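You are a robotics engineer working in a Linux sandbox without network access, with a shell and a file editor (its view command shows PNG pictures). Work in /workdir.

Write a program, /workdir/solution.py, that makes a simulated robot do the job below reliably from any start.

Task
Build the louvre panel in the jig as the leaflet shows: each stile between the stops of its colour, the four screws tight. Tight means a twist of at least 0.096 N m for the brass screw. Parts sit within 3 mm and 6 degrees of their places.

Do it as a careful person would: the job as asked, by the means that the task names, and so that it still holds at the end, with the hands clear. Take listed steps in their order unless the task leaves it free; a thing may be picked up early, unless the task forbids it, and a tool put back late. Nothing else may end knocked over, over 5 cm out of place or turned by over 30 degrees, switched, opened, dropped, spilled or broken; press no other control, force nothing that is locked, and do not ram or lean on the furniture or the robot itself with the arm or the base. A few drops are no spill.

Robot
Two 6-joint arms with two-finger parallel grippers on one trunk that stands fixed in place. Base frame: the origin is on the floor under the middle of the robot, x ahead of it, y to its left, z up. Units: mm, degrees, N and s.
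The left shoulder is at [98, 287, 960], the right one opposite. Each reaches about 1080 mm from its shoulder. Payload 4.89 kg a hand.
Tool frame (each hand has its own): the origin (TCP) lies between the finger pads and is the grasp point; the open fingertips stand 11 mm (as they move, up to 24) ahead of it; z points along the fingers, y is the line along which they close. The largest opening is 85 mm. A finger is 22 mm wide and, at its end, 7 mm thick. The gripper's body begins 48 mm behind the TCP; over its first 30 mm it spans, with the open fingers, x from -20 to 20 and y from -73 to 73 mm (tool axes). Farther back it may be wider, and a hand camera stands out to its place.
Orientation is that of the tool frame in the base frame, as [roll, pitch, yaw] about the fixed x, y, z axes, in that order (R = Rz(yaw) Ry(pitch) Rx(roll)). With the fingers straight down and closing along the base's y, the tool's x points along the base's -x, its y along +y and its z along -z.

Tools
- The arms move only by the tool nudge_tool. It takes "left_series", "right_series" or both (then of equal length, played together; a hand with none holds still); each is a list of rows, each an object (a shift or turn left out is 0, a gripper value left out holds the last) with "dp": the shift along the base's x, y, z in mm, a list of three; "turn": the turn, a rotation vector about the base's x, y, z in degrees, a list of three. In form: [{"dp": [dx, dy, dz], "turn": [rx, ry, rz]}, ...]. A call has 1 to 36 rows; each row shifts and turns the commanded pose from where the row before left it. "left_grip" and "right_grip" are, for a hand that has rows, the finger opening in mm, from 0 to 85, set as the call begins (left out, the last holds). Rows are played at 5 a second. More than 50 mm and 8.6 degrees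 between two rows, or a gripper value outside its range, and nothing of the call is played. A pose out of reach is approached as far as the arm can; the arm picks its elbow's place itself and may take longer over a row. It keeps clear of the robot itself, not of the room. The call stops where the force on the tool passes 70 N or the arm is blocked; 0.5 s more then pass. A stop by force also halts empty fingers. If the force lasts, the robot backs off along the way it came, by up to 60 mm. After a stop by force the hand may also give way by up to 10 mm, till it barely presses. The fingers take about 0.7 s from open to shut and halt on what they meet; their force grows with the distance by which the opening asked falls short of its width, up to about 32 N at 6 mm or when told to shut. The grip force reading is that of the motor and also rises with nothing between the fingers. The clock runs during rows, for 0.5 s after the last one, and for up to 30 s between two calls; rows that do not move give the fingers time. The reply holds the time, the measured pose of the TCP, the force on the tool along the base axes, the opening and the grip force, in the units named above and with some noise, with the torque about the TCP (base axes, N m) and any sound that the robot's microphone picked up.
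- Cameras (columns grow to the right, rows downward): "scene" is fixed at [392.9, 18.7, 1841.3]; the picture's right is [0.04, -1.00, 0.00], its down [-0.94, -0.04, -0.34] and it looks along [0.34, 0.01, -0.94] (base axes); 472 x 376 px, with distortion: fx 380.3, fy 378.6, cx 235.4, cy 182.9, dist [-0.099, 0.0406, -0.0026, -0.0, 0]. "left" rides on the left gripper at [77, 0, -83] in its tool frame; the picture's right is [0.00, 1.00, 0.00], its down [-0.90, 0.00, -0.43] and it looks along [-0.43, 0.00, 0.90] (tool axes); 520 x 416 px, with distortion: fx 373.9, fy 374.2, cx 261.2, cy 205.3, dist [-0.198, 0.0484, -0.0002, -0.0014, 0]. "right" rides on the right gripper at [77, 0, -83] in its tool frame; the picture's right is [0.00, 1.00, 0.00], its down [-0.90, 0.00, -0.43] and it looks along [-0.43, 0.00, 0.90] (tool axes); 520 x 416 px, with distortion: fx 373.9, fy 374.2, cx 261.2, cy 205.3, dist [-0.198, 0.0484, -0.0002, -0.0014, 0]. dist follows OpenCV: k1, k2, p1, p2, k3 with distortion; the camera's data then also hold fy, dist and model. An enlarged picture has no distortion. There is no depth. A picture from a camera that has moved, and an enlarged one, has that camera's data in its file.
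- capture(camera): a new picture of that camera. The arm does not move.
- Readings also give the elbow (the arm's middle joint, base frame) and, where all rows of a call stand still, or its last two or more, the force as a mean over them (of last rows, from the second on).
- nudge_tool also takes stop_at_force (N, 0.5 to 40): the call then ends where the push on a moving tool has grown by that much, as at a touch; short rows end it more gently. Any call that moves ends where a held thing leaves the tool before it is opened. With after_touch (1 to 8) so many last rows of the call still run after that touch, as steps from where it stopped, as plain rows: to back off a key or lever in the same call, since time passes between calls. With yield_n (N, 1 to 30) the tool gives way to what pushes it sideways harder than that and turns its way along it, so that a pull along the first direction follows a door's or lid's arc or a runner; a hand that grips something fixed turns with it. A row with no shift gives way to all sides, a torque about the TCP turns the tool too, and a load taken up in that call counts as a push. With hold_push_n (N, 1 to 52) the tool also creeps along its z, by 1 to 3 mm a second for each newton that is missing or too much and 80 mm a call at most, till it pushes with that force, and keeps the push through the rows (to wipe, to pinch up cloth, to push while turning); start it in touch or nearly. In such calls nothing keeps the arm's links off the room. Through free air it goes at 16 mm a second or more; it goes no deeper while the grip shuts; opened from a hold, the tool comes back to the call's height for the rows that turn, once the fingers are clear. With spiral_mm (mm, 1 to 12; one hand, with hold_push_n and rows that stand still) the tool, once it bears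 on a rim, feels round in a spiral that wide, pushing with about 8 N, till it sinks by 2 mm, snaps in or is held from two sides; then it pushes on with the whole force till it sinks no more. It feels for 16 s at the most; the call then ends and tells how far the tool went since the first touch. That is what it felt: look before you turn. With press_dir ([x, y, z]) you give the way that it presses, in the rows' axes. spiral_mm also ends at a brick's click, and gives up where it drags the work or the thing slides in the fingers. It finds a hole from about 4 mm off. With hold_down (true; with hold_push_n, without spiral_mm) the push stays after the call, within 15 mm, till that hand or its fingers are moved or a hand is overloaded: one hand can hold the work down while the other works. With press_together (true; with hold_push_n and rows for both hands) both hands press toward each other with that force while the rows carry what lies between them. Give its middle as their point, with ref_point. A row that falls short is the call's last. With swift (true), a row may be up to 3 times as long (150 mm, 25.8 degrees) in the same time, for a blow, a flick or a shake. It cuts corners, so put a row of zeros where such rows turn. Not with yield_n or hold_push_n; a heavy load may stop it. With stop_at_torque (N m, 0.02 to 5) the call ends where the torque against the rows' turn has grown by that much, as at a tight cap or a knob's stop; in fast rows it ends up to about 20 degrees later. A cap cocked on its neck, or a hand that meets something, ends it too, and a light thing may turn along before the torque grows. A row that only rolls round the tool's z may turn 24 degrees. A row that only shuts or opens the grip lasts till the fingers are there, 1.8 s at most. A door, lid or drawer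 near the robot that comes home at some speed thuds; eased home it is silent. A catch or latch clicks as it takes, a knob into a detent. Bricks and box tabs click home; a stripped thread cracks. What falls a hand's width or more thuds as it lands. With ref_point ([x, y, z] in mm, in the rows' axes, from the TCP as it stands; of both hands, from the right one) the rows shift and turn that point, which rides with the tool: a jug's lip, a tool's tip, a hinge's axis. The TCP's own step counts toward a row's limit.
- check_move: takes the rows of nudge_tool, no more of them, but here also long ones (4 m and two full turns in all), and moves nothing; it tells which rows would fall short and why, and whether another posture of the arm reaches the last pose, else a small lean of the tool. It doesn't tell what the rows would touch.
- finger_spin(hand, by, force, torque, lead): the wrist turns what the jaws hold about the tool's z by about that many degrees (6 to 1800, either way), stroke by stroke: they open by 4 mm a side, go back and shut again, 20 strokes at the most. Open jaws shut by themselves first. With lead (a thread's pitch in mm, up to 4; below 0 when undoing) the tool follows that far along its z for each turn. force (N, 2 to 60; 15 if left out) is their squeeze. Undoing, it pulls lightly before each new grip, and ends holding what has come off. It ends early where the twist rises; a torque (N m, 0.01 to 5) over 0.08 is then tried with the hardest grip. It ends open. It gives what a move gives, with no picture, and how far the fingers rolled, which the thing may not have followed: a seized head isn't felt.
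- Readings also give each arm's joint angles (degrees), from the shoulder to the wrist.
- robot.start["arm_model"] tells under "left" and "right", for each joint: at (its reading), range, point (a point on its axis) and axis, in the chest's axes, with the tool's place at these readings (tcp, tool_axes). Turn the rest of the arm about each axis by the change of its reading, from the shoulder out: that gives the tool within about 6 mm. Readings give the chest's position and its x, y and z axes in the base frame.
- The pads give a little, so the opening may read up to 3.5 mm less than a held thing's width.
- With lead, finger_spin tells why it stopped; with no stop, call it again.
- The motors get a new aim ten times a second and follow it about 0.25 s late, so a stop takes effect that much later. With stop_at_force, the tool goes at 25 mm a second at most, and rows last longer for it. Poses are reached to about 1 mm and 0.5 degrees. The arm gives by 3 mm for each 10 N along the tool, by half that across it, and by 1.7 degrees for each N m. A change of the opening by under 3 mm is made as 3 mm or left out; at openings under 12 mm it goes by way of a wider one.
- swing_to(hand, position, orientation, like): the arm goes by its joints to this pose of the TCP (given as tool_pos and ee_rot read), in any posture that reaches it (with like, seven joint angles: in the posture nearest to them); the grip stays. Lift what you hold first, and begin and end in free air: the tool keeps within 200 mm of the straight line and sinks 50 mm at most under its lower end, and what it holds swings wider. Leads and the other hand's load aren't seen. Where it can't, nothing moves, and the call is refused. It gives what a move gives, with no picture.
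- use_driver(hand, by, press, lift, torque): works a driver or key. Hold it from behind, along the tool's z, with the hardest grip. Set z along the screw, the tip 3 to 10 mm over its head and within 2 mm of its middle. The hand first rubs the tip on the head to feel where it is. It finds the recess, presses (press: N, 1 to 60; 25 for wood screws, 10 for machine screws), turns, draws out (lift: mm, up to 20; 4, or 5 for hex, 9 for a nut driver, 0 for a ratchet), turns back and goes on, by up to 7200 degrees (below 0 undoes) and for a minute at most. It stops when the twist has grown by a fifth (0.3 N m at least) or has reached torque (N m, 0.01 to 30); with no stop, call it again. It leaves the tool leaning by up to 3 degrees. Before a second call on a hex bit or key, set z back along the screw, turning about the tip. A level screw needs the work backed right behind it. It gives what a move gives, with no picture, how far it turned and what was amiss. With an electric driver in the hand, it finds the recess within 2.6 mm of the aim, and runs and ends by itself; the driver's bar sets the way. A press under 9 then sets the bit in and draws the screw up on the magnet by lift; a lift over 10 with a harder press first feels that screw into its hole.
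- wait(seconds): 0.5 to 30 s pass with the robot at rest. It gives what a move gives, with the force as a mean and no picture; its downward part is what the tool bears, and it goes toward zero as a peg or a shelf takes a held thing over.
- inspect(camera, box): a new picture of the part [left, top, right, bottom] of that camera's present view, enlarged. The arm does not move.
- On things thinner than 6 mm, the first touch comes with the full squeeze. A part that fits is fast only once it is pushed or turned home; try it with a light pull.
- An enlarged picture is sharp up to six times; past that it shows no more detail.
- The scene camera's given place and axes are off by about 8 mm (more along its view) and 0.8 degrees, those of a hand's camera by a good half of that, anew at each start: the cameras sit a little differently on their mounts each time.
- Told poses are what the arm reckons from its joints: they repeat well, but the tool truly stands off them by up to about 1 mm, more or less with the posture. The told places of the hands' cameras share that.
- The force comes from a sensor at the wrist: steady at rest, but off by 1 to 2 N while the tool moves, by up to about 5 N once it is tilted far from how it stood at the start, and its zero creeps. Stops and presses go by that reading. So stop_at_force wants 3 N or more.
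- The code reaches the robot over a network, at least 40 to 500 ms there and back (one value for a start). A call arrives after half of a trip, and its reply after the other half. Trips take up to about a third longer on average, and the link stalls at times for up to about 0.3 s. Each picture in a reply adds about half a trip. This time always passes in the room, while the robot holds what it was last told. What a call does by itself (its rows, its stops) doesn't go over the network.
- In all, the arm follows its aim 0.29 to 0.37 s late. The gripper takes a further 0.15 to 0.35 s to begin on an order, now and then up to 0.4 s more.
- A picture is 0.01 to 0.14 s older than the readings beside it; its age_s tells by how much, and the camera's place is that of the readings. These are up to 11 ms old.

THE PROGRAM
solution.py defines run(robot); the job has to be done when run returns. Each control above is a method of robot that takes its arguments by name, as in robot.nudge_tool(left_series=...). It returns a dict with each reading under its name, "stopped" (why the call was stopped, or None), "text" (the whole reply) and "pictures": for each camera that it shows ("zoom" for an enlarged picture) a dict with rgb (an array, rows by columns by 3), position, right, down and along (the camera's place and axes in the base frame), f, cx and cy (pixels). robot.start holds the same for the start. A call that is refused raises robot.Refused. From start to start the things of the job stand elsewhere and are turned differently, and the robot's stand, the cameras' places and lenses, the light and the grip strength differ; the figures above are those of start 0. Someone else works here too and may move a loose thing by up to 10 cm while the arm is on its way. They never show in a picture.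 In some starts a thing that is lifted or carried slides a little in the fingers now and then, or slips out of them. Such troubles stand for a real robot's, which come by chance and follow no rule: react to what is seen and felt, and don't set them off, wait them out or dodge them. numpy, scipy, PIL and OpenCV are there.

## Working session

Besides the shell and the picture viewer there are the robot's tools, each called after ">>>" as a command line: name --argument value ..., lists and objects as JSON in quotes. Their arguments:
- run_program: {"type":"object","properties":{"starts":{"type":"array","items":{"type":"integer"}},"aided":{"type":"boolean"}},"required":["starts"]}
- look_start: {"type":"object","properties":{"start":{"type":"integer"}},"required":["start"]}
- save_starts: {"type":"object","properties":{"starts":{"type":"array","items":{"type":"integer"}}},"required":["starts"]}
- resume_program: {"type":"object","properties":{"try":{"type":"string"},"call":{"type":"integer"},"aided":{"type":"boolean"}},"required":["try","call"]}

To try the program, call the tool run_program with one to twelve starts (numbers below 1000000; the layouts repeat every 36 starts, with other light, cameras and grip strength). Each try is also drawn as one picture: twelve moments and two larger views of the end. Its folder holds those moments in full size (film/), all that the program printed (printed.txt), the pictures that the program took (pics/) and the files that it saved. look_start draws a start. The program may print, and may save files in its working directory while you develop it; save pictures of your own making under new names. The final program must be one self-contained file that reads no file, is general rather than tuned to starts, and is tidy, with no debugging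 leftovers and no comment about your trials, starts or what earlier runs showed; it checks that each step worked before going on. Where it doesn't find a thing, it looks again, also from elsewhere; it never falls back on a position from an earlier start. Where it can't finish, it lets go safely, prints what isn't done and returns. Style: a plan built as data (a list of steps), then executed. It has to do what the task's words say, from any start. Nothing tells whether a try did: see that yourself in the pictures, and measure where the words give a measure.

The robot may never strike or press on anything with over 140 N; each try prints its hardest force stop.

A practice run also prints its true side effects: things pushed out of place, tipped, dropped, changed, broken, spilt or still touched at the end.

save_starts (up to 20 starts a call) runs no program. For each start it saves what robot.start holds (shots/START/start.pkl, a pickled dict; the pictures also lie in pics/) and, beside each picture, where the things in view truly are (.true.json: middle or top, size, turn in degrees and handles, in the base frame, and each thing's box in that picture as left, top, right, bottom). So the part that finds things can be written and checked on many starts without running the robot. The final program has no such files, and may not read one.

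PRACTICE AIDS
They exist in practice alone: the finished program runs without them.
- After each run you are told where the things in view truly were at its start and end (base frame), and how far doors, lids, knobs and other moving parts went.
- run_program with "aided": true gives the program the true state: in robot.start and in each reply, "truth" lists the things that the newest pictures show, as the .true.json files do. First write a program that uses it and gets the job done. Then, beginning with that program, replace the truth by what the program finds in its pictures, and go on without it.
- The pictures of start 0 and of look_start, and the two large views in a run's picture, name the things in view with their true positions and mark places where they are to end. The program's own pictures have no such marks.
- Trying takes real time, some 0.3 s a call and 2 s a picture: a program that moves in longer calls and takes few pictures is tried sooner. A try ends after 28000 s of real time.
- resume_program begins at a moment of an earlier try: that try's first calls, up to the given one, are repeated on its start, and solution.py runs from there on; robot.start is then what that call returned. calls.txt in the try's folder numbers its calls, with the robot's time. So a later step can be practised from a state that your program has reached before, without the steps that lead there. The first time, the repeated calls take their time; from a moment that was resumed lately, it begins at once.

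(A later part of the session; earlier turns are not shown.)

>>> run_program --starts '[109,111,124,125,127,128,129,130,133,140,141,114]' --aided true

```text
start 109: the program ran to its end; ended at 2519 s after 1222 calls; force stops 0; side effects: lv tools power is still touched; picture: runs/048_start109/film.png
truly, at the start (base frame, mm): red-tipped stile middle [853.0, -311.0, 758.0], turned 7.0 degrees; louvre rail middle [878.0, -628.0, 758.0], turned -3.0 degrees; cover bead middle [833.0, -442.0, 754.0], turned 0.0 degrees; blue-tipped stile middle [846.0, -381.0, 758.0], turned 1.0 degrees; louvre rail middle [751.0, -597.0, 758.0], turned -104.0 degrees; cover bead middle [833.0, -504.0, 754.0], turned 0.0 degrees; louvre slat middle [795.0, 281.0, 767.0], turned 0.0 degrees; louvre slat middle [792.0, 249.0, 767.0], turned 0.0 degrees; louvre slat middle [788.0, 217.0, 767.0], turned 0.0 degrees; louvre slat middle [784.0, 185.0, 767.0], turned 0.0 degrees; louvre slat middle [781.0, 153.0, 767.0], turned 0.0 degrees; louvre slat middle [777.0, 122.0, 767.0], turned 0.0 degrees; brass screw middle [925.0, 234.0, 743.0], turned 37.0 degrees; brass screw middle [1017.0, 208.0, 756.0], turned -76.0 degrees; brass screw middle [1029.0, 160.0, 756.0], turned -76.0 degrees; brass screw middle [949.0, 79.0, 743.0], turned -4.0 degrees
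truly, at the end (base frame, mm): red-tipped stile middle [738.0, -100.0, 770.0], turned -90.0 degrees; louvre rail middle [827.0, -220.0, 770.0], turned -90.0 degrees; cover bead middle [741.0, -100.0, 792.0], turned -89.0 degrees; blue-tipped stile middle [918.0, -101.0, 770.0], turned -90.0 degrees; louvre rail middle [828.0, 20.0, 770.0], turned 90.0 degrees; cover bead middle [917.0, -100.0, 792.0], turned 90.0 degrees; louvre slat middle [828.0, -52.0, 771.0], turned -90.0 degrees; louvre slat middle [828.0, -116.0, 771.0], turned -90.0 degrees; louvre slat middle [828.0, -148.0, 771.0], turned -90.0 degrees; louvre slat middle [828.0, -20.0, 771.0], turned -90.0 degrees; louvre slat middle [828.0, -84.0, 771.0], turned -90.0 degrees; louvre slat middle [828.0, -180.0, 771.0], turned -90.0 degrees; brass screw middle [733.0, -30.0, 799.0], turned 173.0 degrees; brass screw middle [922.0, -171.0, 788.0], turned 140.0 degrees; electric cross screwdriver middle [922.0, -29.0, 982.0], turned -71.0 degrees; way bar (green end pushed in: it drives in; red: o middle [918.0, -31.0, 931.0], slid to 5.0 (shut -5.0, open 5.0)
truly, parts that move: way bar (green end pushed in: it drives in; red: o slides from -5 (shut) to 5 (open) mm: 5 at the start, 5 to 5 on the way, 5 at the end

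start 111: the program ran to its end; ended at 1732 s after 898 calls; force stops 0; side effects: none; picture: runs/048_start111/film.png
truly, at the start (base frame, mm): red-tipped stile middle [783.0, -215.0, 758.0], turned 0.0 degrees; louvre rail middle [753.0, -475.0, 758.0], turned -90.0 degrees; cover bead middle [783.0, -342.0, 754.0], turned 0.0 degrees; blue-tipped stile middle [783.0, -277.0, 758.0], turned 0.0 degrees; louvre rail middle [786.0, -620.0, 758.0], turned -143.0 degrees; cover bead middle [757.0, -392.0, 754.0], turned -178.0 degrees; louvre slat middle [738.0, 380.0, 767.0], turned 0.0 degrees; louvre slat middle [738.0, 348.0, 767.0], turned 0.0 degrees; louvre slat middle [738.0, 316.0, 767.0], turned 0.0 degrees; louvre slat middle [738.0, 284.0, 767.0], turned 0.0 degrees; louvre slat middle [738.0, 252.0, 767.0], turned 0.0 degrees; louvre slat middle [738.0, 220.0, 767.0], turned 0.0 degrees; brass screw middle [867.0, 453.0, 743.0], turned -177.0 degrees; brass screw middle [873.0, 325.0, 756.0], turned -90.0 degrees; brass screw middle [873.0, 275.0, 756.0], turned -90.0 degrees; brass screw middle [873.0, 225.0, 756.0], turned -90.0 degrees
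truly, at the end (base frame, mm): red-tipped stile middle [688.0, 0.0, 770.0], turned -90.0 degrees; louvre rail middle [778.0, 120.0, 770.0], turned -90.0 degrees; cover bead middle [689.0, 0.0, 792.0], turned -90.0 degrees; blue-tipped stile middle [868.0, 0.0, 770.0], turned -90.0 degrees; louvre rail middle [778.0, -120.0, 770.0], turned 90.0 degrees; cover bead middle [868.0, 0.0, 792.0], turned 90.0 degrees; louvre slat middle [778.0, 48.0, 771.0], turned -90.0 degrees; louvre slat middle [778.0, -48.0, 771.0], turned -90.0 degrees; louvre slat middle [778.0, -16.0, 771.0], turned -90.0 degrees; louvre slat middle [778.0, 80.0, 771.0], turned -90.0 degrees; louvre slat middle [778.0, 16.0, 771.0], turned -90.0 degrees; louvre slat middle [778.0, -80.0, 771.0], turned -90.0 degrees; brass screw middle [683.0, -70.0, 788.0], turned 100.0 degrees; brass screw middle [873.0, -70.0, 788.0], turned 127.0 degrees; cross screwdriver middle [712.0, 490.0, 841.0], turned 0.0 degrees; electric cross screwdriver middle [795.0, 488.0, 899.0], turned 0.0 degrees
truly, parts that move: way bar (green end pushed in: it drives in; red: o slides from -5 (shut) to 5 (open) mm: 5 at the start, 5 to 5 on the way, 5 at the end; electric cross screwdriver shaft turns from 0 (shut) to 360 (open) degrees: -0 at the start, -7708.4 to -0 on the way, -7708.4 at the end

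start 124: the program ran to its end; ended at 2201 s after 1075 calls; force stops 0; side effects: none; picture: runs/048_start124/film.png
truly, at the start (base frame, mm): red-tipped stile middle [771.0, -162.0, 758.0], turned 0.0 degrees; louvre rail middle [883.0, -454.0, 758.0], turned -91.0 degrees; cover bead middle [780.0, -289.0, 754.0], turned 3.0 degrees; blue-tipped stile middle [819.0, -228.0, 758.0], turned 0.0 degrees; louvre rail middle [804.0, -576.0, 758.0], turned 26.0 degrees; cover bead middle [783.0, -350.0, 754.0], turned 3.0 degrees; louvre slat middle [729.0, 425.0, 767.0], turned 110.0 degrees; louvre slat middle [730.0, 393.0, 767.0], turned 90.0 degrees; louvre slat middle [730.0, 361.0, 767.0], turned 110.0 degrees; louvre slat middle [731.0, 329.0, 767.0], turned 90.0 degrees; louvre slat middle [731.0, 297.0, 767.0], turned 110.0 degrees; louvre slat middle [732.0, 265.0, 767.0], turned 90.0 degrees; brass screw middle [935.0, 438.0, 756.0], turned -103.0 degrees; brass screw middle [923.0, 389.0, 756.0], turned -103.0 degrees; brass screw middle [912.0, 340.0, 756.0], turned -103.0 degrees; brass screw middle [868.0, 232.0, 743.0], turned 132.0 degrees
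truly, at the end (base frame, mm): red-tipped stile middle [688.0, 50.0, 770.0], turned -90.0 degrees; louvre rail middle [779.0, 170.0, 770.0], turned -90.0 degrees; cover bead middle [688.0, 50.0, 792.0], turned -90.0 degrees; blue-tipped stile middle [868.0, 50.0, 770.0], turned -90.0 degrees; louvre rail middle [778.0, -70.0, 770.0], turned -90.0 degrees; cover bead middle [867.0, 49.0, 792.0], turned 90.0 degrees; louvre slat middle [778.0, -30.0, 771.0], turned -90.0 degrees; louvre slat middle [778.0, 34.0, 771.0], turned -90.0 degrees; louvre slat middle [778.0, 98.0, 771.0], turned -90.0 degrees; louvre slat middle [778.0, 130.0, 771.0], turned -90.0 degrees; louvre slat middle [778.0, 66.0, 771.0], turned -90.0 degrees; louvre slat middle [778.0, 2.0, 771.0], turned -90.0 degrees; cross screwdriver middle [690.0, 542.0, 841.0], turned 26.0 degrees; electric cross screwdriver middle [762.0, 578.0, 899.0], turned 25.0 degrees; way bar (green end pushed in: it drives in; red: o middle [766.0, 574.0, 849.0], slid to 5.0 (shut -5.0, open 5.0); slat comb middle [731.0, 345.0, 751.0], turned -89.0 degrees
truly, parts that move: way bar (green end pushed in: it drives in; red: o slides from -5 (shut) to 5 (open) mm: 5 at the start, 5 to 5 on the way, 5 at the end; electric cross screwdriver shaft turns from 0 (shut) to 360 (open) degrees: -3868.6 at the start, -7801.6 to -3868.5 on the way, -7801.6 at the end

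start 125: the program ran to its end; ended at 1608 s after 868 calls; force stops 0; side effects: none; picture: runs/048_start125/film.png
truly, at the start (base frame, mm): red-tipped stile middle [774.0, -264.0, 758.0], turned -7.0 degrees; louvre rail middle [798.0, -526.0, 758.0], turned -96.0 degrees; cover bead middle [845.0, -396.0, 754.0], turned 176.0 degrees; blue-tipped stile middle [783.0, -327.0, 758.0], turned 0.0 degrees; louvre rail middle [784.0, -597.0, 758.0], turned -102.0 degrees; cover bead middle [814.0, -448.0, 754.0], turned -5.0 degrees; louvre slat middle [739.0, 320.0, 767.0], turned 124.0 degrees; louvre slat middle [740.0, 288.0, 767.0], turned 124.0 degrees; louvre slat middle [741.0, 256.0, 767.0], turned 0.0 degrees; louvre slat middle [742.0, 224.0, 767.0], turned 124.0 degrees; louvre slat middle [743.0, 192.0, 767.0], turned 0.0 degrees; louvre slat middle [744.0, 160.0, 767.0], turned 124.0 degrees; brass screw middle [926.0, 392.0, 743.0], turned -40.0 degrees; brass screw middle [921.0, 246.0, 756.0], turned -84.0 degrees; brass screw middle [926.0, 197.0, 756.0], turned -84.0 degrees; cross screwdriver middle [688.0, 437.0, 841.0], turned 10.0 degrees
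truly, at the end (base frame, mm): red-tipped stile middle [688.0, -50.0, 770.0], turned -90.0 degrees; louvre rail middle [777.0, -170.0, 770.0], turned 90.0 degrees; cover bead middle [689.0, -50.0, 792.0], turned -90.0 degrees; blue-tipped stile middle [868.0, -50.0, 770.0], turned -90.0 degrees; louvre rail middle [779.0, 70.0, 770.0], turned 90.0 degrees; cover bead middle [868.0, -50.0, 792.0], turned 90.0 degrees; louvre slat middle [778.0, -66.0, 771.0], turned -90.0 degrees; louvre slat middle [778.0, -98.0, 771.0], turned -90.0 degrees; louvre slat middle [778.0, 30.0, 771.0], turned -90.0 degrees; louvre slat middle [778.0, -2.0, 771.0], turned -90.0 degrees; louvre slat middle [778.0, -130.0, 771.0], turned -90.0 degrees; louvre slat middle [778.0, -34.0, 771.0], turned -90.0 degrees; brass screw middle [873.0, 20.0, 788.0], turned -145.0 degrees; brass screw middle [683.0, -120.0, 788.0], turned 76.0 degrees; cross screwdriver middle [688.0, 437.0, 841.0], turned 10.0 degrees; electric cross screwdriver middle [768.0, 452.0, 899.0], turned 11.0 degrees
truly, parts that move: way bar (green end pushed in: it drives in; red: o slides from -5 (shut) to 5 (open) mm: 5 at the start, 5 to 5 on the way, 5 at the end; electric cross screwdriver shaft turns from 0 (shut) to 360 (open) degrees: -3817.2 at the start, -7728.8 to -3817.2 on the way, -7728.8 at the end

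start 127: the program ran to its end; ended at 1821 s after 870 calls; force stops 0; side effects: none; picture: runs/048_start127/film.png
truly, at the start (base frame, mm): red-tipped stile middle [852.0, -211.0, 758.0], turned -4.0 degrees; louvre rail middle [824.0, -491.0, 758.0], turned -90.0 degrees; cover bead middle [837.0, -352.0, 754.0], turned 3.0 degrees; blue-tipped stile middle [836.0, -287.0, 758.0], turned 1.0 degrees; louvre rail middle [843.0, -590.0, 758.0], turned -93.0 degrees; cover bead middle [840.0, -414.0, 754.0], turned 3.0 degrees; louvre slat middle [795.0, 400.0, 767.0], turned 0.0 degrees; louvre slat middle [790.0, 369.0, 767.0], turned 0.0 degrees; louvre slat middle [786.0, 337.0, 767.0], turned 0.0 degrees; louvre slat middle [781.0, 305.0, 767.0], turned 0.0 degrees; louvre slat middle [777.0, 273.0, 767.0], turned 0.0 degrees; louvre slat middle [772.0, 242.0, 767.0], turned 0.0 degrees; brass screw middle [1044.0, 402.0, 743.0], turned 163.0 degrees; brass screw middle [946.0, 241.0, 756.0], turned -60.0 degrees; brass screw middle [971.0, 198.0, 756.0], turned -60.0 degrees; brass screw middle [996.0, 154.0, 756.0], turned -60.0 degrees
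truly, at the end (base frame, mm): red-tipped stile middle [738.0, 0.0, 770.0], turned -90.0 degrees; louvre rail middle [829.0, 119.0, 770.0], turned 90.0 degrees; cover bead middle [739.0, -1.0, 792.0], turned -90.0 degrees; blue-tipped stile middle [918.0, 0.0, 770.0], turned -90.0 degrees; louvre rail middle [827.0, -120.0, 770.0], turned 90.0 degrees; cover bead middle [917.0, 0.0, 792.0], turned 90.0 degrees; louvre slat middle [828.0, -80.0, 771.0], turned -90.0 degrees; louvre slat middle [828.0, 16.0, 771.0], turned -90.0 degrees; louvre slat middle [828.0, -16.0, 771.0], turned -90.0 degrees; louvre slat middle [828.0, -48.0, 771.0], turned -90.0 degrees; louvre slat middle [829.0, 80.0, 771.0], turned -90.0 degrees; louvre slat middle [828.0, 48.0, 771.0], turned -90.0 degrees; brass screw middle [733.0, -70.0, 788.0], turned -167.0 degrees; cross screwdriver middle [742.0, 507.0, 841.0], turned 10.0 degrees; electric cross screwdriver middle [823.0, 523.0, 899.0], turned 9.0 degrees; way bar (green end pushed in: it drives in; red: o middle [824.0, 518.0, 849.0], slid to 5.0 (shut -5.0, open 5.0)
truly, parts that move: way bar (green end pushed in: it drives in; red: o slides from -5 (shut) to 5 (open) mm: 5 at the start, 5 to 5 on the way, 5 at the end; electric cross screwdriver shaft turns from 0 (shut) to 360 (open) degrees: -3839.5 at the start, -7731.7 to -3839.5 on the way, -7731.6 at the end

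start 128: the program ran to its end; ended at 1401 s after 745 calls; force stops 0; side effects: lv screw0 is still touched; picture: runs/048_start128/film.png
truly, at the start (base frame, mm): red-tipped stile middle [828.0, -305.0, 758.0], turned 4.0 degrees; louvre rail middle [782.0, -583.0, 758.0], turned -94.0 degrees; cover bead middle [833.0, -444.0, 754.0], turned 3.0 degrees; blue-tipped stile middle [840.0, -376.0, 758.0], turned -2.0 degrees; louvre rail middle [857.0, -705.0, 758.0], turned 175.0 degrees; cover bead middle [836.0, -506.0, 754.0], turned 3.0 degrees; louvre slat middle [765.0, 262.0, 767.0], turned 90.0 degrees; louvre slat middle [765.0, 230.0, 767.0], turned 90.0 degrees; louvre slat middle [764.0, 198.0, 767.0], turned 90.0 degrees; louvre slat middle [764.0, 166.0, 767.0], turned 90.0 degrees; louvre slat middle [763.0, 134.0, 767.0], turned 90.0 degrees; louvre slat middle [763.0, 102.0, 767.0], turned 90.0 degrees; brass screw middle [1034.0, 274.0, 743.0], turned 93.0 degrees; brass screw middle [962.0, 225.0, 756.0], turned -102.0 degrees; brass screw middle [951.0, 176.0, 756.0], turned -102.0 degrees; cross screwdriver middle [772.0, 382.0, 841.0], turned 26.0 degrees
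truly, at the end (base frame, mm): red-tipped stile middle [738.0, -100.0, 770.0], turned -90.0 degrees; louvre rail middle [828.0, 19.0, 770.0], turned 90.0 degrees; cover bead middle [918.0, -101.0, 792.0], turned 90.0 degrees; blue-tipped stile middle [918.0, -101.0, 770.0], turned -90.0 degrees; louvre rail middle [827.0, -221.0, 770.0], turned 90.0 degrees; cover bead middle [738.0, -100.0, 792.0], turned -90.0 degrees; louvre slat middle [827.0, -148.0, 771.0], turned -90.0 degrees; louvre slat middle [827.0, -84.0, 771.0], turned -90.0 degrees; louvre slat middle [828.0, -52.0, 771.0], turned -90.0 degrees; louvre slat middle [827.0, -20.0, 771.0], turned -90.0 degrees; louvre slat middle [827.0, -180.0, 771.0], turned -90.0 degrees; louvre slat middle [827.0, -116.0, 771.0], turned -90.0 degrees; brass screw middle [889.0, 185.0, 773.0], turned 157.0 degrees; brass screw middle [923.0, -171.0, 799.0], turned -148.0 degrees; screw block middle [956.0, 200.0, 747.0], turned -102.0 degrees; slat comb middle [764.0, 183.0, 751.0], turned -91.0 degrees

start 129: the program ran to its end; ended at 1804 s after 900 calls; force stops 0; side effects: none; picture: runs/048_start129/film.png
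truly, at the start (base frame, mm): red-tipped stile middle [825.0, -330.0, 758.0], turned 0.0 degrees; louvre rail middle [803.0, -562.0, 758.0], turned -87.0 degrees; cover bead middle [914.0, -426.0, 753.0], turned 0.0 degrees; blue-tipped stile middle [833.0, -377.0, 758.0], turned 0.0 degrees; louvre rail middle [764.0, -658.0, 758.0], turned -90.0 degrees; cover bead middle [833.0, -504.0, 754.0], turned 0.0 degrees; louvre slat middle [788.0, 274.0, 767.0], turned -37.0 degrees; louvre slat middle [784.0, 242.0, 767.0], turned -37.0 degrees; louvre slat middle [780.0, 210.0, 767.0], turned -37.0 degrees; louvre slat middle [775.0, 178.0, 767.0], turned -37.0 degrees; louvre slat middle [771.0, 147.0, 767.0], turned -37.0 degrees; louvre slat middle [767.0, 115.0, 767.0], turned -37.0 degrees; brass screw middle [976.0, 384.0, 743.0], turned 153.0 degrees; brass screw middle [929.0, 226.0, 756.0], turned -86.0 degrees; brass screw middle [932.0, 176.0, 756.0], turned -86.0 degrees; brass screw middle [935.0, 126.0, 756.0], turned -86.0 degrees
truly, at the end (base frame, mm): red-tipped stile middle [738.0, -100.0, 770.0], turned -90.0 degrees; louvre rail middle [828.0, 20.0, 770.0], turned -90.0 degrees; cover bead middle [918.0, -101.0, 792.0], turned 90.0 degrees; blue-tipped stile middle [918.0, -100.0, 770.0], turned -90.0 degrees; louvre rail middle [828.0, -220.0, 770.0], turned -90.0 degrees; cover bead middle [738.0, -100.0, 792.0], turned -90.0 degrees; louvre slat middle [828.0, -52.0, 771.0], turned -90.0 degrees; louvre slat middle [828.0, -116.0, 771.0], turned -90.0 degrees; louvre slat middle [828.0, -148.0, 771.0], turned -90.0 degrees; louvre slat middle [828.0, -20.0, 771.0], turned -90.0 degrees; louvre slat middle [828.0, -84.0, 771.0], turned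 -90.0 degrees; louvre slat middle [828.0, -180.0, 771.0], turned -90.0 degrees; brass screw middle [733.0, -30.0, 788.0], turned 93.0 degrees; brass screw middle [733.0, -170.0, 788.0], turned 120.0 degrees; cross screwdriver middle [750.0, 385.0, 841.0], turned 12.0 degrees; electric cross screwdriver middle [833.0, 402.0, 899.0], turned 11.0 degrees
truly, parts that move: way bar (green end pushed in: it drives in; red: o slides from -5 (shut) to 5 (open) mm: 5 at the start, 5 to 5 on the way, 5 at the end; electric cross screwdriver shaft turns from 0 (shut) to 360 (open) degrees: -3804.6 at the start, -7620.9 to -3804.5 on the way, -7620.9 at the end

start 130: the program ran to its end; ended at 694 s after 358 calls; force stops 0; side effects: lv stile0 is still touched; picture: runs/048_start130/film.png
truly, at the start (base frame, mm): red-tipped stile middle [771.0, -312.0, 758.0], turned 4.0 degrees; louvre rail middle [873.0, -640.0, 758.0], turned 20.0 degrees; cover bead middle [799.0, -168.0, 756.0], turned 179.0 degrees; blue-tipped stile middle [844.0, -382.0, 758.0], turned 0.0 degrees; louvre rail middle [705.0, -710.0, 758.0], turned -5.0 degrees; cover bead middle [919.0, -490.0, 752.0], turned -175.0 degrees; louvre slat middle [725.0, 293.0, 767.0], turned 0.0 degrees; louvre slat middle [728.0, 261.0, 767.0], turned 0.0 degrees; louvre slat middle [731.0, 230.0, 767.0], turned 0.0 degrees; louvre slat middle [734.0, 198.0, 767.0], turned 0.0 degrees; louvre slat middle [737.0, 166.0, 767.0], turned 0.0 degrees; louvre slat middle [740.0, 134.0, 767.0], turned 0.0 degrees; brass screw middle [893.0, 286.0, 756.0], turned -81.0 degrees; brass screw middle [901.0, 237.0, 756.0], turned -81.0 degrees; brass screw middle [909.0, 187.0, 756.0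], turned -81.0 degrees; brass screw middle [917.0, 138.0, 756.0], turned -81.0 degrees
truly, at the end (base frame, mm): red-tipped stile middle [760.0, -802.0, 1008.0], turned 0.0 degrees; louvre rail middle [873.0, -640.0, 758.0], turned 20.0 degrees; cover bead middle [758.0, -578.0, 746.0], turned 105.0 degrees; blue-tipped stile middle [844.0, -382.0, 758.0], turned 0.0 degrees; louvre rail middle [705.0, -710.0, 758.0], turned -5.0 degrees; cover bead middle [920.0, -490.0, 752.0], turned -175.0 degrees; louvre slat middle [725.0, 293.0, 767.0], turned 0.0 degrees; louvre slat middle [728.0, 261.0, 767.0], turned 0.0 degrees; louvre slat middle [731.0, 230.0, 767.0], turned 0.0 degrees; louvre slat middle [734.0, 198.0, 767.0], turned 0.0 degrees; louvre slat middle [737.0, 166.0, 767.0], turned 0.0 degrees; louvre slat middle [740.0, 134.0, 767.0], turned 0.0 degrees; brass screw middle [893.0, 286.0, 756.0], turned -81.0 degrees; brass screw middle [901.0, 237.0, 756.0], turned -81.0 degrees; brass screw middle [909.0, 187.0, 756.0], turned -81.0 degrees; brass screw middle [917.0, 138.0, 756.0], turned -81.0 degrees

start 133: the program ran to its end; ended at 1631 s after 873 calls; force stops 0; side effects: none; picture: runs/048_start133/film.png
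truly, at the start (base frame, mm): red-tipped stile middle [841.0, -165.0, 758.0], turned -4.0 degrees; louvre rail middle [829.0, -441.0, 758.0], turned -90.0 degrees; cover bead middle [833.0, -296.0, 754.0], turned 4.0 degrees; blue-tipped stile middle [832.0, -221.0, 758.0], turned 1.0 degrees; louvre rail middle [780.0, -572.0, 758.0], turned 152.0 degrees; cover bead middle [837.0, -358.0, 754.0], turned 4.0 degrees; louvre slat middle [794.0, 435.0, 767.0], turned -90.0 degrees; louvre slat middle [788.0, 403.0, 767.0], turned -90.0 degrees; louvre slat middle [781.0, 372.0, 767.0], turned -90.0 degrees; louvre slat middle [774.0, 341.0, 767.0], turned -90.0 degrees; louvre slat middle [767.0, 310.0, 767.0], turned -90.0 degrees; louvre slat middle [761.0, 278.0, 767.0], turned -90.0 degrees; brass screw middle [962.0, 402.0, 756.0], turned -93.0 degrees; brass screw middle [960.0, 352.0, 756.0], turned -93.0 degrees; brass screw middle [957.0, 303.0, 756.0], turned -93.0 degrees; cross screwdriver middle [750.0, 586.0, 841.0], turned -18.0 degrees
truly, at the end (base frame, mm): red-tipped stile middle [738.0, 49.0, 770.0], turned -90.0 degrees; louvre rail middle [827.0, -70.0, 770.0], turned -90.0 degrees; cover bead middle [739.0, 49.0, 792.0], turned -91.0 degrees; blue-tipped stile middle [918.0, 50.0, 770.0], turned -90.0 degrees; louvre rail middle [829.0, 170.0, 770.0], turned -90.0 degrees; cover bead middle [917.0, 49.0, 792.0], turned 90.0 degrees; louvre slat middle [828.0, 34.0, 771.0], turned -90.0 degrees; louvre slat middle [828.0, -30.0, 771.0], turned -90.0 degrees; louvre slat middle [828.0, 66.0, 771.0], turned -90.0 degrees; louvre slat middle [828.0, 98.0, 771.0], turned -90.0 degrees; louvre slat middle [828.0, 130.0, 771.0], turned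 -90.0 degrees; louvre slat middle [828.0, 2.0, 771.0], turned -90.0 degrees; brass screw middle [733.0, -21.0, 788.0], turned -175.0 degrees; cross screwdriver middle [749.0, 586.0, 841.0], turned -18.0 degrees; electric cross screwdriver middle [830.0, 560.0, 899.0], turned -17.0 degrees; way bar (green end pushed in: it drives in; red: o middle [828.0, 555.0, 848.0], slid to 5.0 (shut -5.0, open 5.0)
truly, parts that move: way bar (green end pushed in: it drives in; red: o slides from -5 (shut) to 5 (open) mm: 5 at the start, 5 to 5 on the way, 5 at the end; electric cross screwdriver shaft turns from 0 (shut) to 360 (open) degrees: -3870.4 at the start, -7725.8 to -3870.4 on the way, -7725.8 at the end

start 140: the program ran to its end; ended at 1980 s after 993 calls; force stops 0; side effects: none; picture: runs/048_start140/film.png
truly, at the start (base frame, mm): red-tipped stile middle [806.0, -167.0, 758.0], turned -2.0 degrees; louvre rail middle [833.0, -435.0, 758.0], turned -90.0 degrees; cover bead middle [839.0, -30.0, 756.0], turned -2.0 degrees; blue-tipped stile middle [774.0, -226.0, 758.0], turned 2.0 degrees; louvre rail middle [715.0, -570.0, 758.0], turned 173.0 degrees; cover bead middle [834.0, -362.0, 754.0], turned -3.0 degrees; louvre slat middle [707.0, 443.0, 767.0], turned 0.0 degrees; louvre slat middle [712.0, 412.0, 767.0], turned 0.0 degrees; louvre slat middle [717.0, 380.0, 767.0], turned 0.0 degrees; louvre slat middle [722.0, 349.0, 767.0], turned 0.0 degrees; louvre slat middle [727.0, 317.0, 767.0], turned 0.0 degrees; louvre slat middle [732.0, 285.0, 767.0], turned 0.0 degrees; brass screw middle [1062.0, 370.0, 743.0], turned -13.0 degrees; brass screw middle [1017.0, 296.0, 756.0], turned -129.0 degrees; brass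 screw middle [986.0, 258.0, 756.0], turned -129.0 degrees; brass screw middle [875.0, 264.0, 743.0], turned 124.0 degrees
truly, at the end (base frame, mm): red-tipped stile middle [688.0, 50.0, 770.0], turned -90.0 degrees; louvre rail middle [778.0, -70.0, 770.0], turned -90.0 degrees; cover bead middle [689.0, 50.0, 792.0], turned -90.0 degrees; blue-tipped stile middle [868.0, 50.0, 770.0], turned -90.0 degrees; louvre rail middle [778.0, 170.0, 770.0], turned -90.0 degrees; cover bead middle [868.0, 50.0, 792.0], turned 90.0 degrees; louvre slat middle [778.0, -30.0, 771.0], turned -90.0 degrees; louvre slat middle [778.0, 2.0, 771.0], turned -90.0 degrees; louvre slat middle [778.0, 98.0, 771.0], turned -90.0 degrees; louvre slat middle [778.0, 130.0, 771.0], turned -90.0 degrees; louvre slat middle [778.0, 66.0, 771.0], turned -90.0 degrees; louvre slat middle [778.0, 34.0, 771.0], turned -90.0 degrees; cross screwdriver middle [701.0, 534.0, 841.0], turned 9.0 degrees; electric cross screwdriver middle [783.0, 547.0, 899.0], turned 9.0 degrees; way bar (green end pushed in: it drives in; red: o middle [784.0, 542.0, 848.0], slid to 5.0 (shut -5.0, open 5.0); slat comb middle [719.0, 365.0, 751.0], turned -81.0 degrees
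truly, parts that move: way bar (green end pushed in: it drives in; red: o slides from -5 (shut) to 5 (open) mm: 5 at the start, 5 to 5 on the way, 5 at the end; electric cross screwdriver shaft turns from 0 (shut) to 360 (open) degrees: -0 at the start, -7825.1 to -0 on the way, -7825 at the end

start 141: the program ran to its end; ended at 1912 s after 978 calls; force stops 0; side effects: none; picture: runs/048_start141/film.png
truly, at the start (base frame, mm): red-tipped stile middle [919.0, -312.0, 758.0], turned -1.0 degrees; louvre rail middle [803.0, -575.0, 758.0], turned -90.0 degrees; cover bead middle [845.0, -452.0, 754.0], turned -2.0 degrees; blue-tipped stile middle [820.0, -371.0, 758.0], turned -4.0 degrees; louvre rail middle [765.0, -659.0, 758.0], turned 113.0 degrees; cover bead middle [843.0, -514.0, 754.0], turned -2.0 degrees; louvre slat middle [760.0, 270.0, 767.0], turned 27.0 degrees; louvre slat middle [762.0, 238.0, 767.0], turned 27.0 degrees; louvre slat middle [763.0, 206.0, 767.0], turned 27.0 degrees; louvre slat middle [764.0, 174.0, 767.0], turned 27.0 degrees; louvre slat middle [765.0, 142.0, 767.0], turned 27.0 degrees; louvre slat middle [766.0, 110.0, 767.0], turned 27.0 degrees; brass screw middle [1020.0, 277.0, 743.0], turned -179.0 degrees; brass screw middle [904.0, 239.0, 756.0], turned -90.0 degrees; brass screw middle [903.0, 189.0, 756.0], turned -90.0 degrees; brass screw middle [926.0, 95.0, 743.0], turned 102.0 degrees
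truly, at the end (base frame, mm): red-tipped stile middle [738.0, -100.0, 770.0], turned -90.0 degrees; louvre rail middle [828.0, 20.0, 770.0], turned -90.0 degrees; cover bead middle [918.0, -100.0, 792.0], turned 90.0 degrees; blue-tipped stile middle [918.0, -101.0, 770.0], turned -90.0 degrees; louvre rail middle [828.0, -220.0, 770.0], turned 90.0 degrees; cover bead middle [739.0, -100.0, 792.0], turned -90.0 degrees; louvre slat middle [828.0, -116.0, 771.0], turned -90.0 degrees; louvre slat middle [828.0, -148.0, 771.0], turned -90.0 degrees; louvre slat middle [829.0, -20.0, 771.0], turned -90.0 degrees; louvre slat middle [828.0, -52.0, 771.0], turned -90.0 degrees; louvre slat middle [828.0, -180.0, 771.0], turned -90.0 degrees; louvre slat middle [828.0, -84.0, 771.0], turned -90.0 degrees; brass screw middle [923.0, -171.0, 788.0], turned 138.0 degrees; brass screw middle [733.0, -30.0, 788.0], turned 119.0 degrees; cross screwdriver middle [759.0, 406.0, 841.0], turned 17.0 degrees; electric cross screwdriver middle [837.0, 432.0, 899.0], turned 19.0 degrees
truly, parts that move: way bar (green end pushed in: it drives in; red: o slides from -5 (shut) to 5 (open) mm: 5 at the start, 5 to 5 on the way, 5 at the end; electric cross screwdriver shaft turns from 0 (shut) to 360 (open) degrees: -0 at the start, -7593.9 to -0 on the way, -7593.8 at the end

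start 114: the program ran to its end; ended at 1524 s after 827 calls; force stops 0; side effects: none; picture: runs/048_start114/film.png
truly, at the start (base frame, mm): red-tipped stile middle [792.0, -161.0, 758.0], turned 6.0 degrees; louvre rail middle [854.0, -422.0, 758.0], turned -99.0 degrees; cover bead middle [772.0, -289.0, 754.0], turned 0.0 degrees; blue-tipped stile middle [767.0, -233.0, 758.0], turned 2.0 degrees; louvre rail middle [735.0, -530.0, 758.0], turned 86.0 degrees; cover bead middle [772.0, -351.0, 754.0], turned 0.0 degrees; louvre slat middle [734.0, 440.0, 767.0], turned 0.0 degrees; louvre slat middle [732.0, 408.0, 767.0], turned 0.0 degrees; louvre slat middle [730.0, 376.0, 767.0], turned 0.0 degrees; louvre slat middle [728.0, 344.0, 767.0], turned 0.0 degrees; louvre slat middle [727.0, 312.0, 767.0], turned 0.0 degrees; louvre slat middle [725.0, 280.0, 767.0], turned 0.0 degrees; brass screw middle [972.0, 417.0, 756.0], turned -110.0 degrees; brass screw middle [955.0, 370.0, 756.0], turned -110.0 degrees; brass screw middle [937.0, 324.0, 756.0], turned -110.0 degrees; brass screw middle [920.0, 277.0, 756.0], turned -110.0 degrees
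truly, at the end (base frame, mm): red-tipped stile middle [688.0, 50.0, 770.0], turned -90.0 degrees; louvre rail middle [778.0, 169.0, 770.0], turned 90.0 degrees; cover bead middle [868.0, 49.0, 792.0], turned 90.0 degrees; blue-tipped stile middle [868.0, 49.0, 770.0], turned -90.0 degrees; louvre rail middle [778.0, -71.0, 770.0], turned -90.0 degrees; cover bead middle [688.0, 49.0, 792.0], turned -90.0 degrees; louvre slat middle [778.0, 2.0, 771.0], turned -90.0 degrees; louvre slat middle [778.0, 98.0, 771.0], turned -90.0 degrees; louvre slat middle [778.0, 66.0, 771.0], turned -90.0 degrees; louvre slat middle [778.0, 130.0, 771.0], turned -90.0 degrees; louvre slat middle [778.0, 34.0, 771.0], turned -90.0 degrees; louvre slat middle [778.0, -30.0, 771.0], turned -90.0 degrees; brass screw middle [873.0, -21.0, 788.0], turned 136.0 degrees; slat comb middle [729.0, 360.0, 751.0], turned -93.0 degrees; cross screwdriver middle [825.0, 535.0, 841.0], turned 21.0 degrees; bead rest middle [772.0, -323.0, 745.0], turned -90.0 degrees
truly, parts that move: way bar (green end pushed in: it drives in; red: o slides from -5 (shut) to 5 (open) mm: 5 at the start, 5 to 5 on the way, 5 at the end; electric cross screwdriver shaft turns from 0 (shut) to 360 (open) degrees: -1915.3 at the start, -7733.1 to -1915.3 on the way, -7733 at the end
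```

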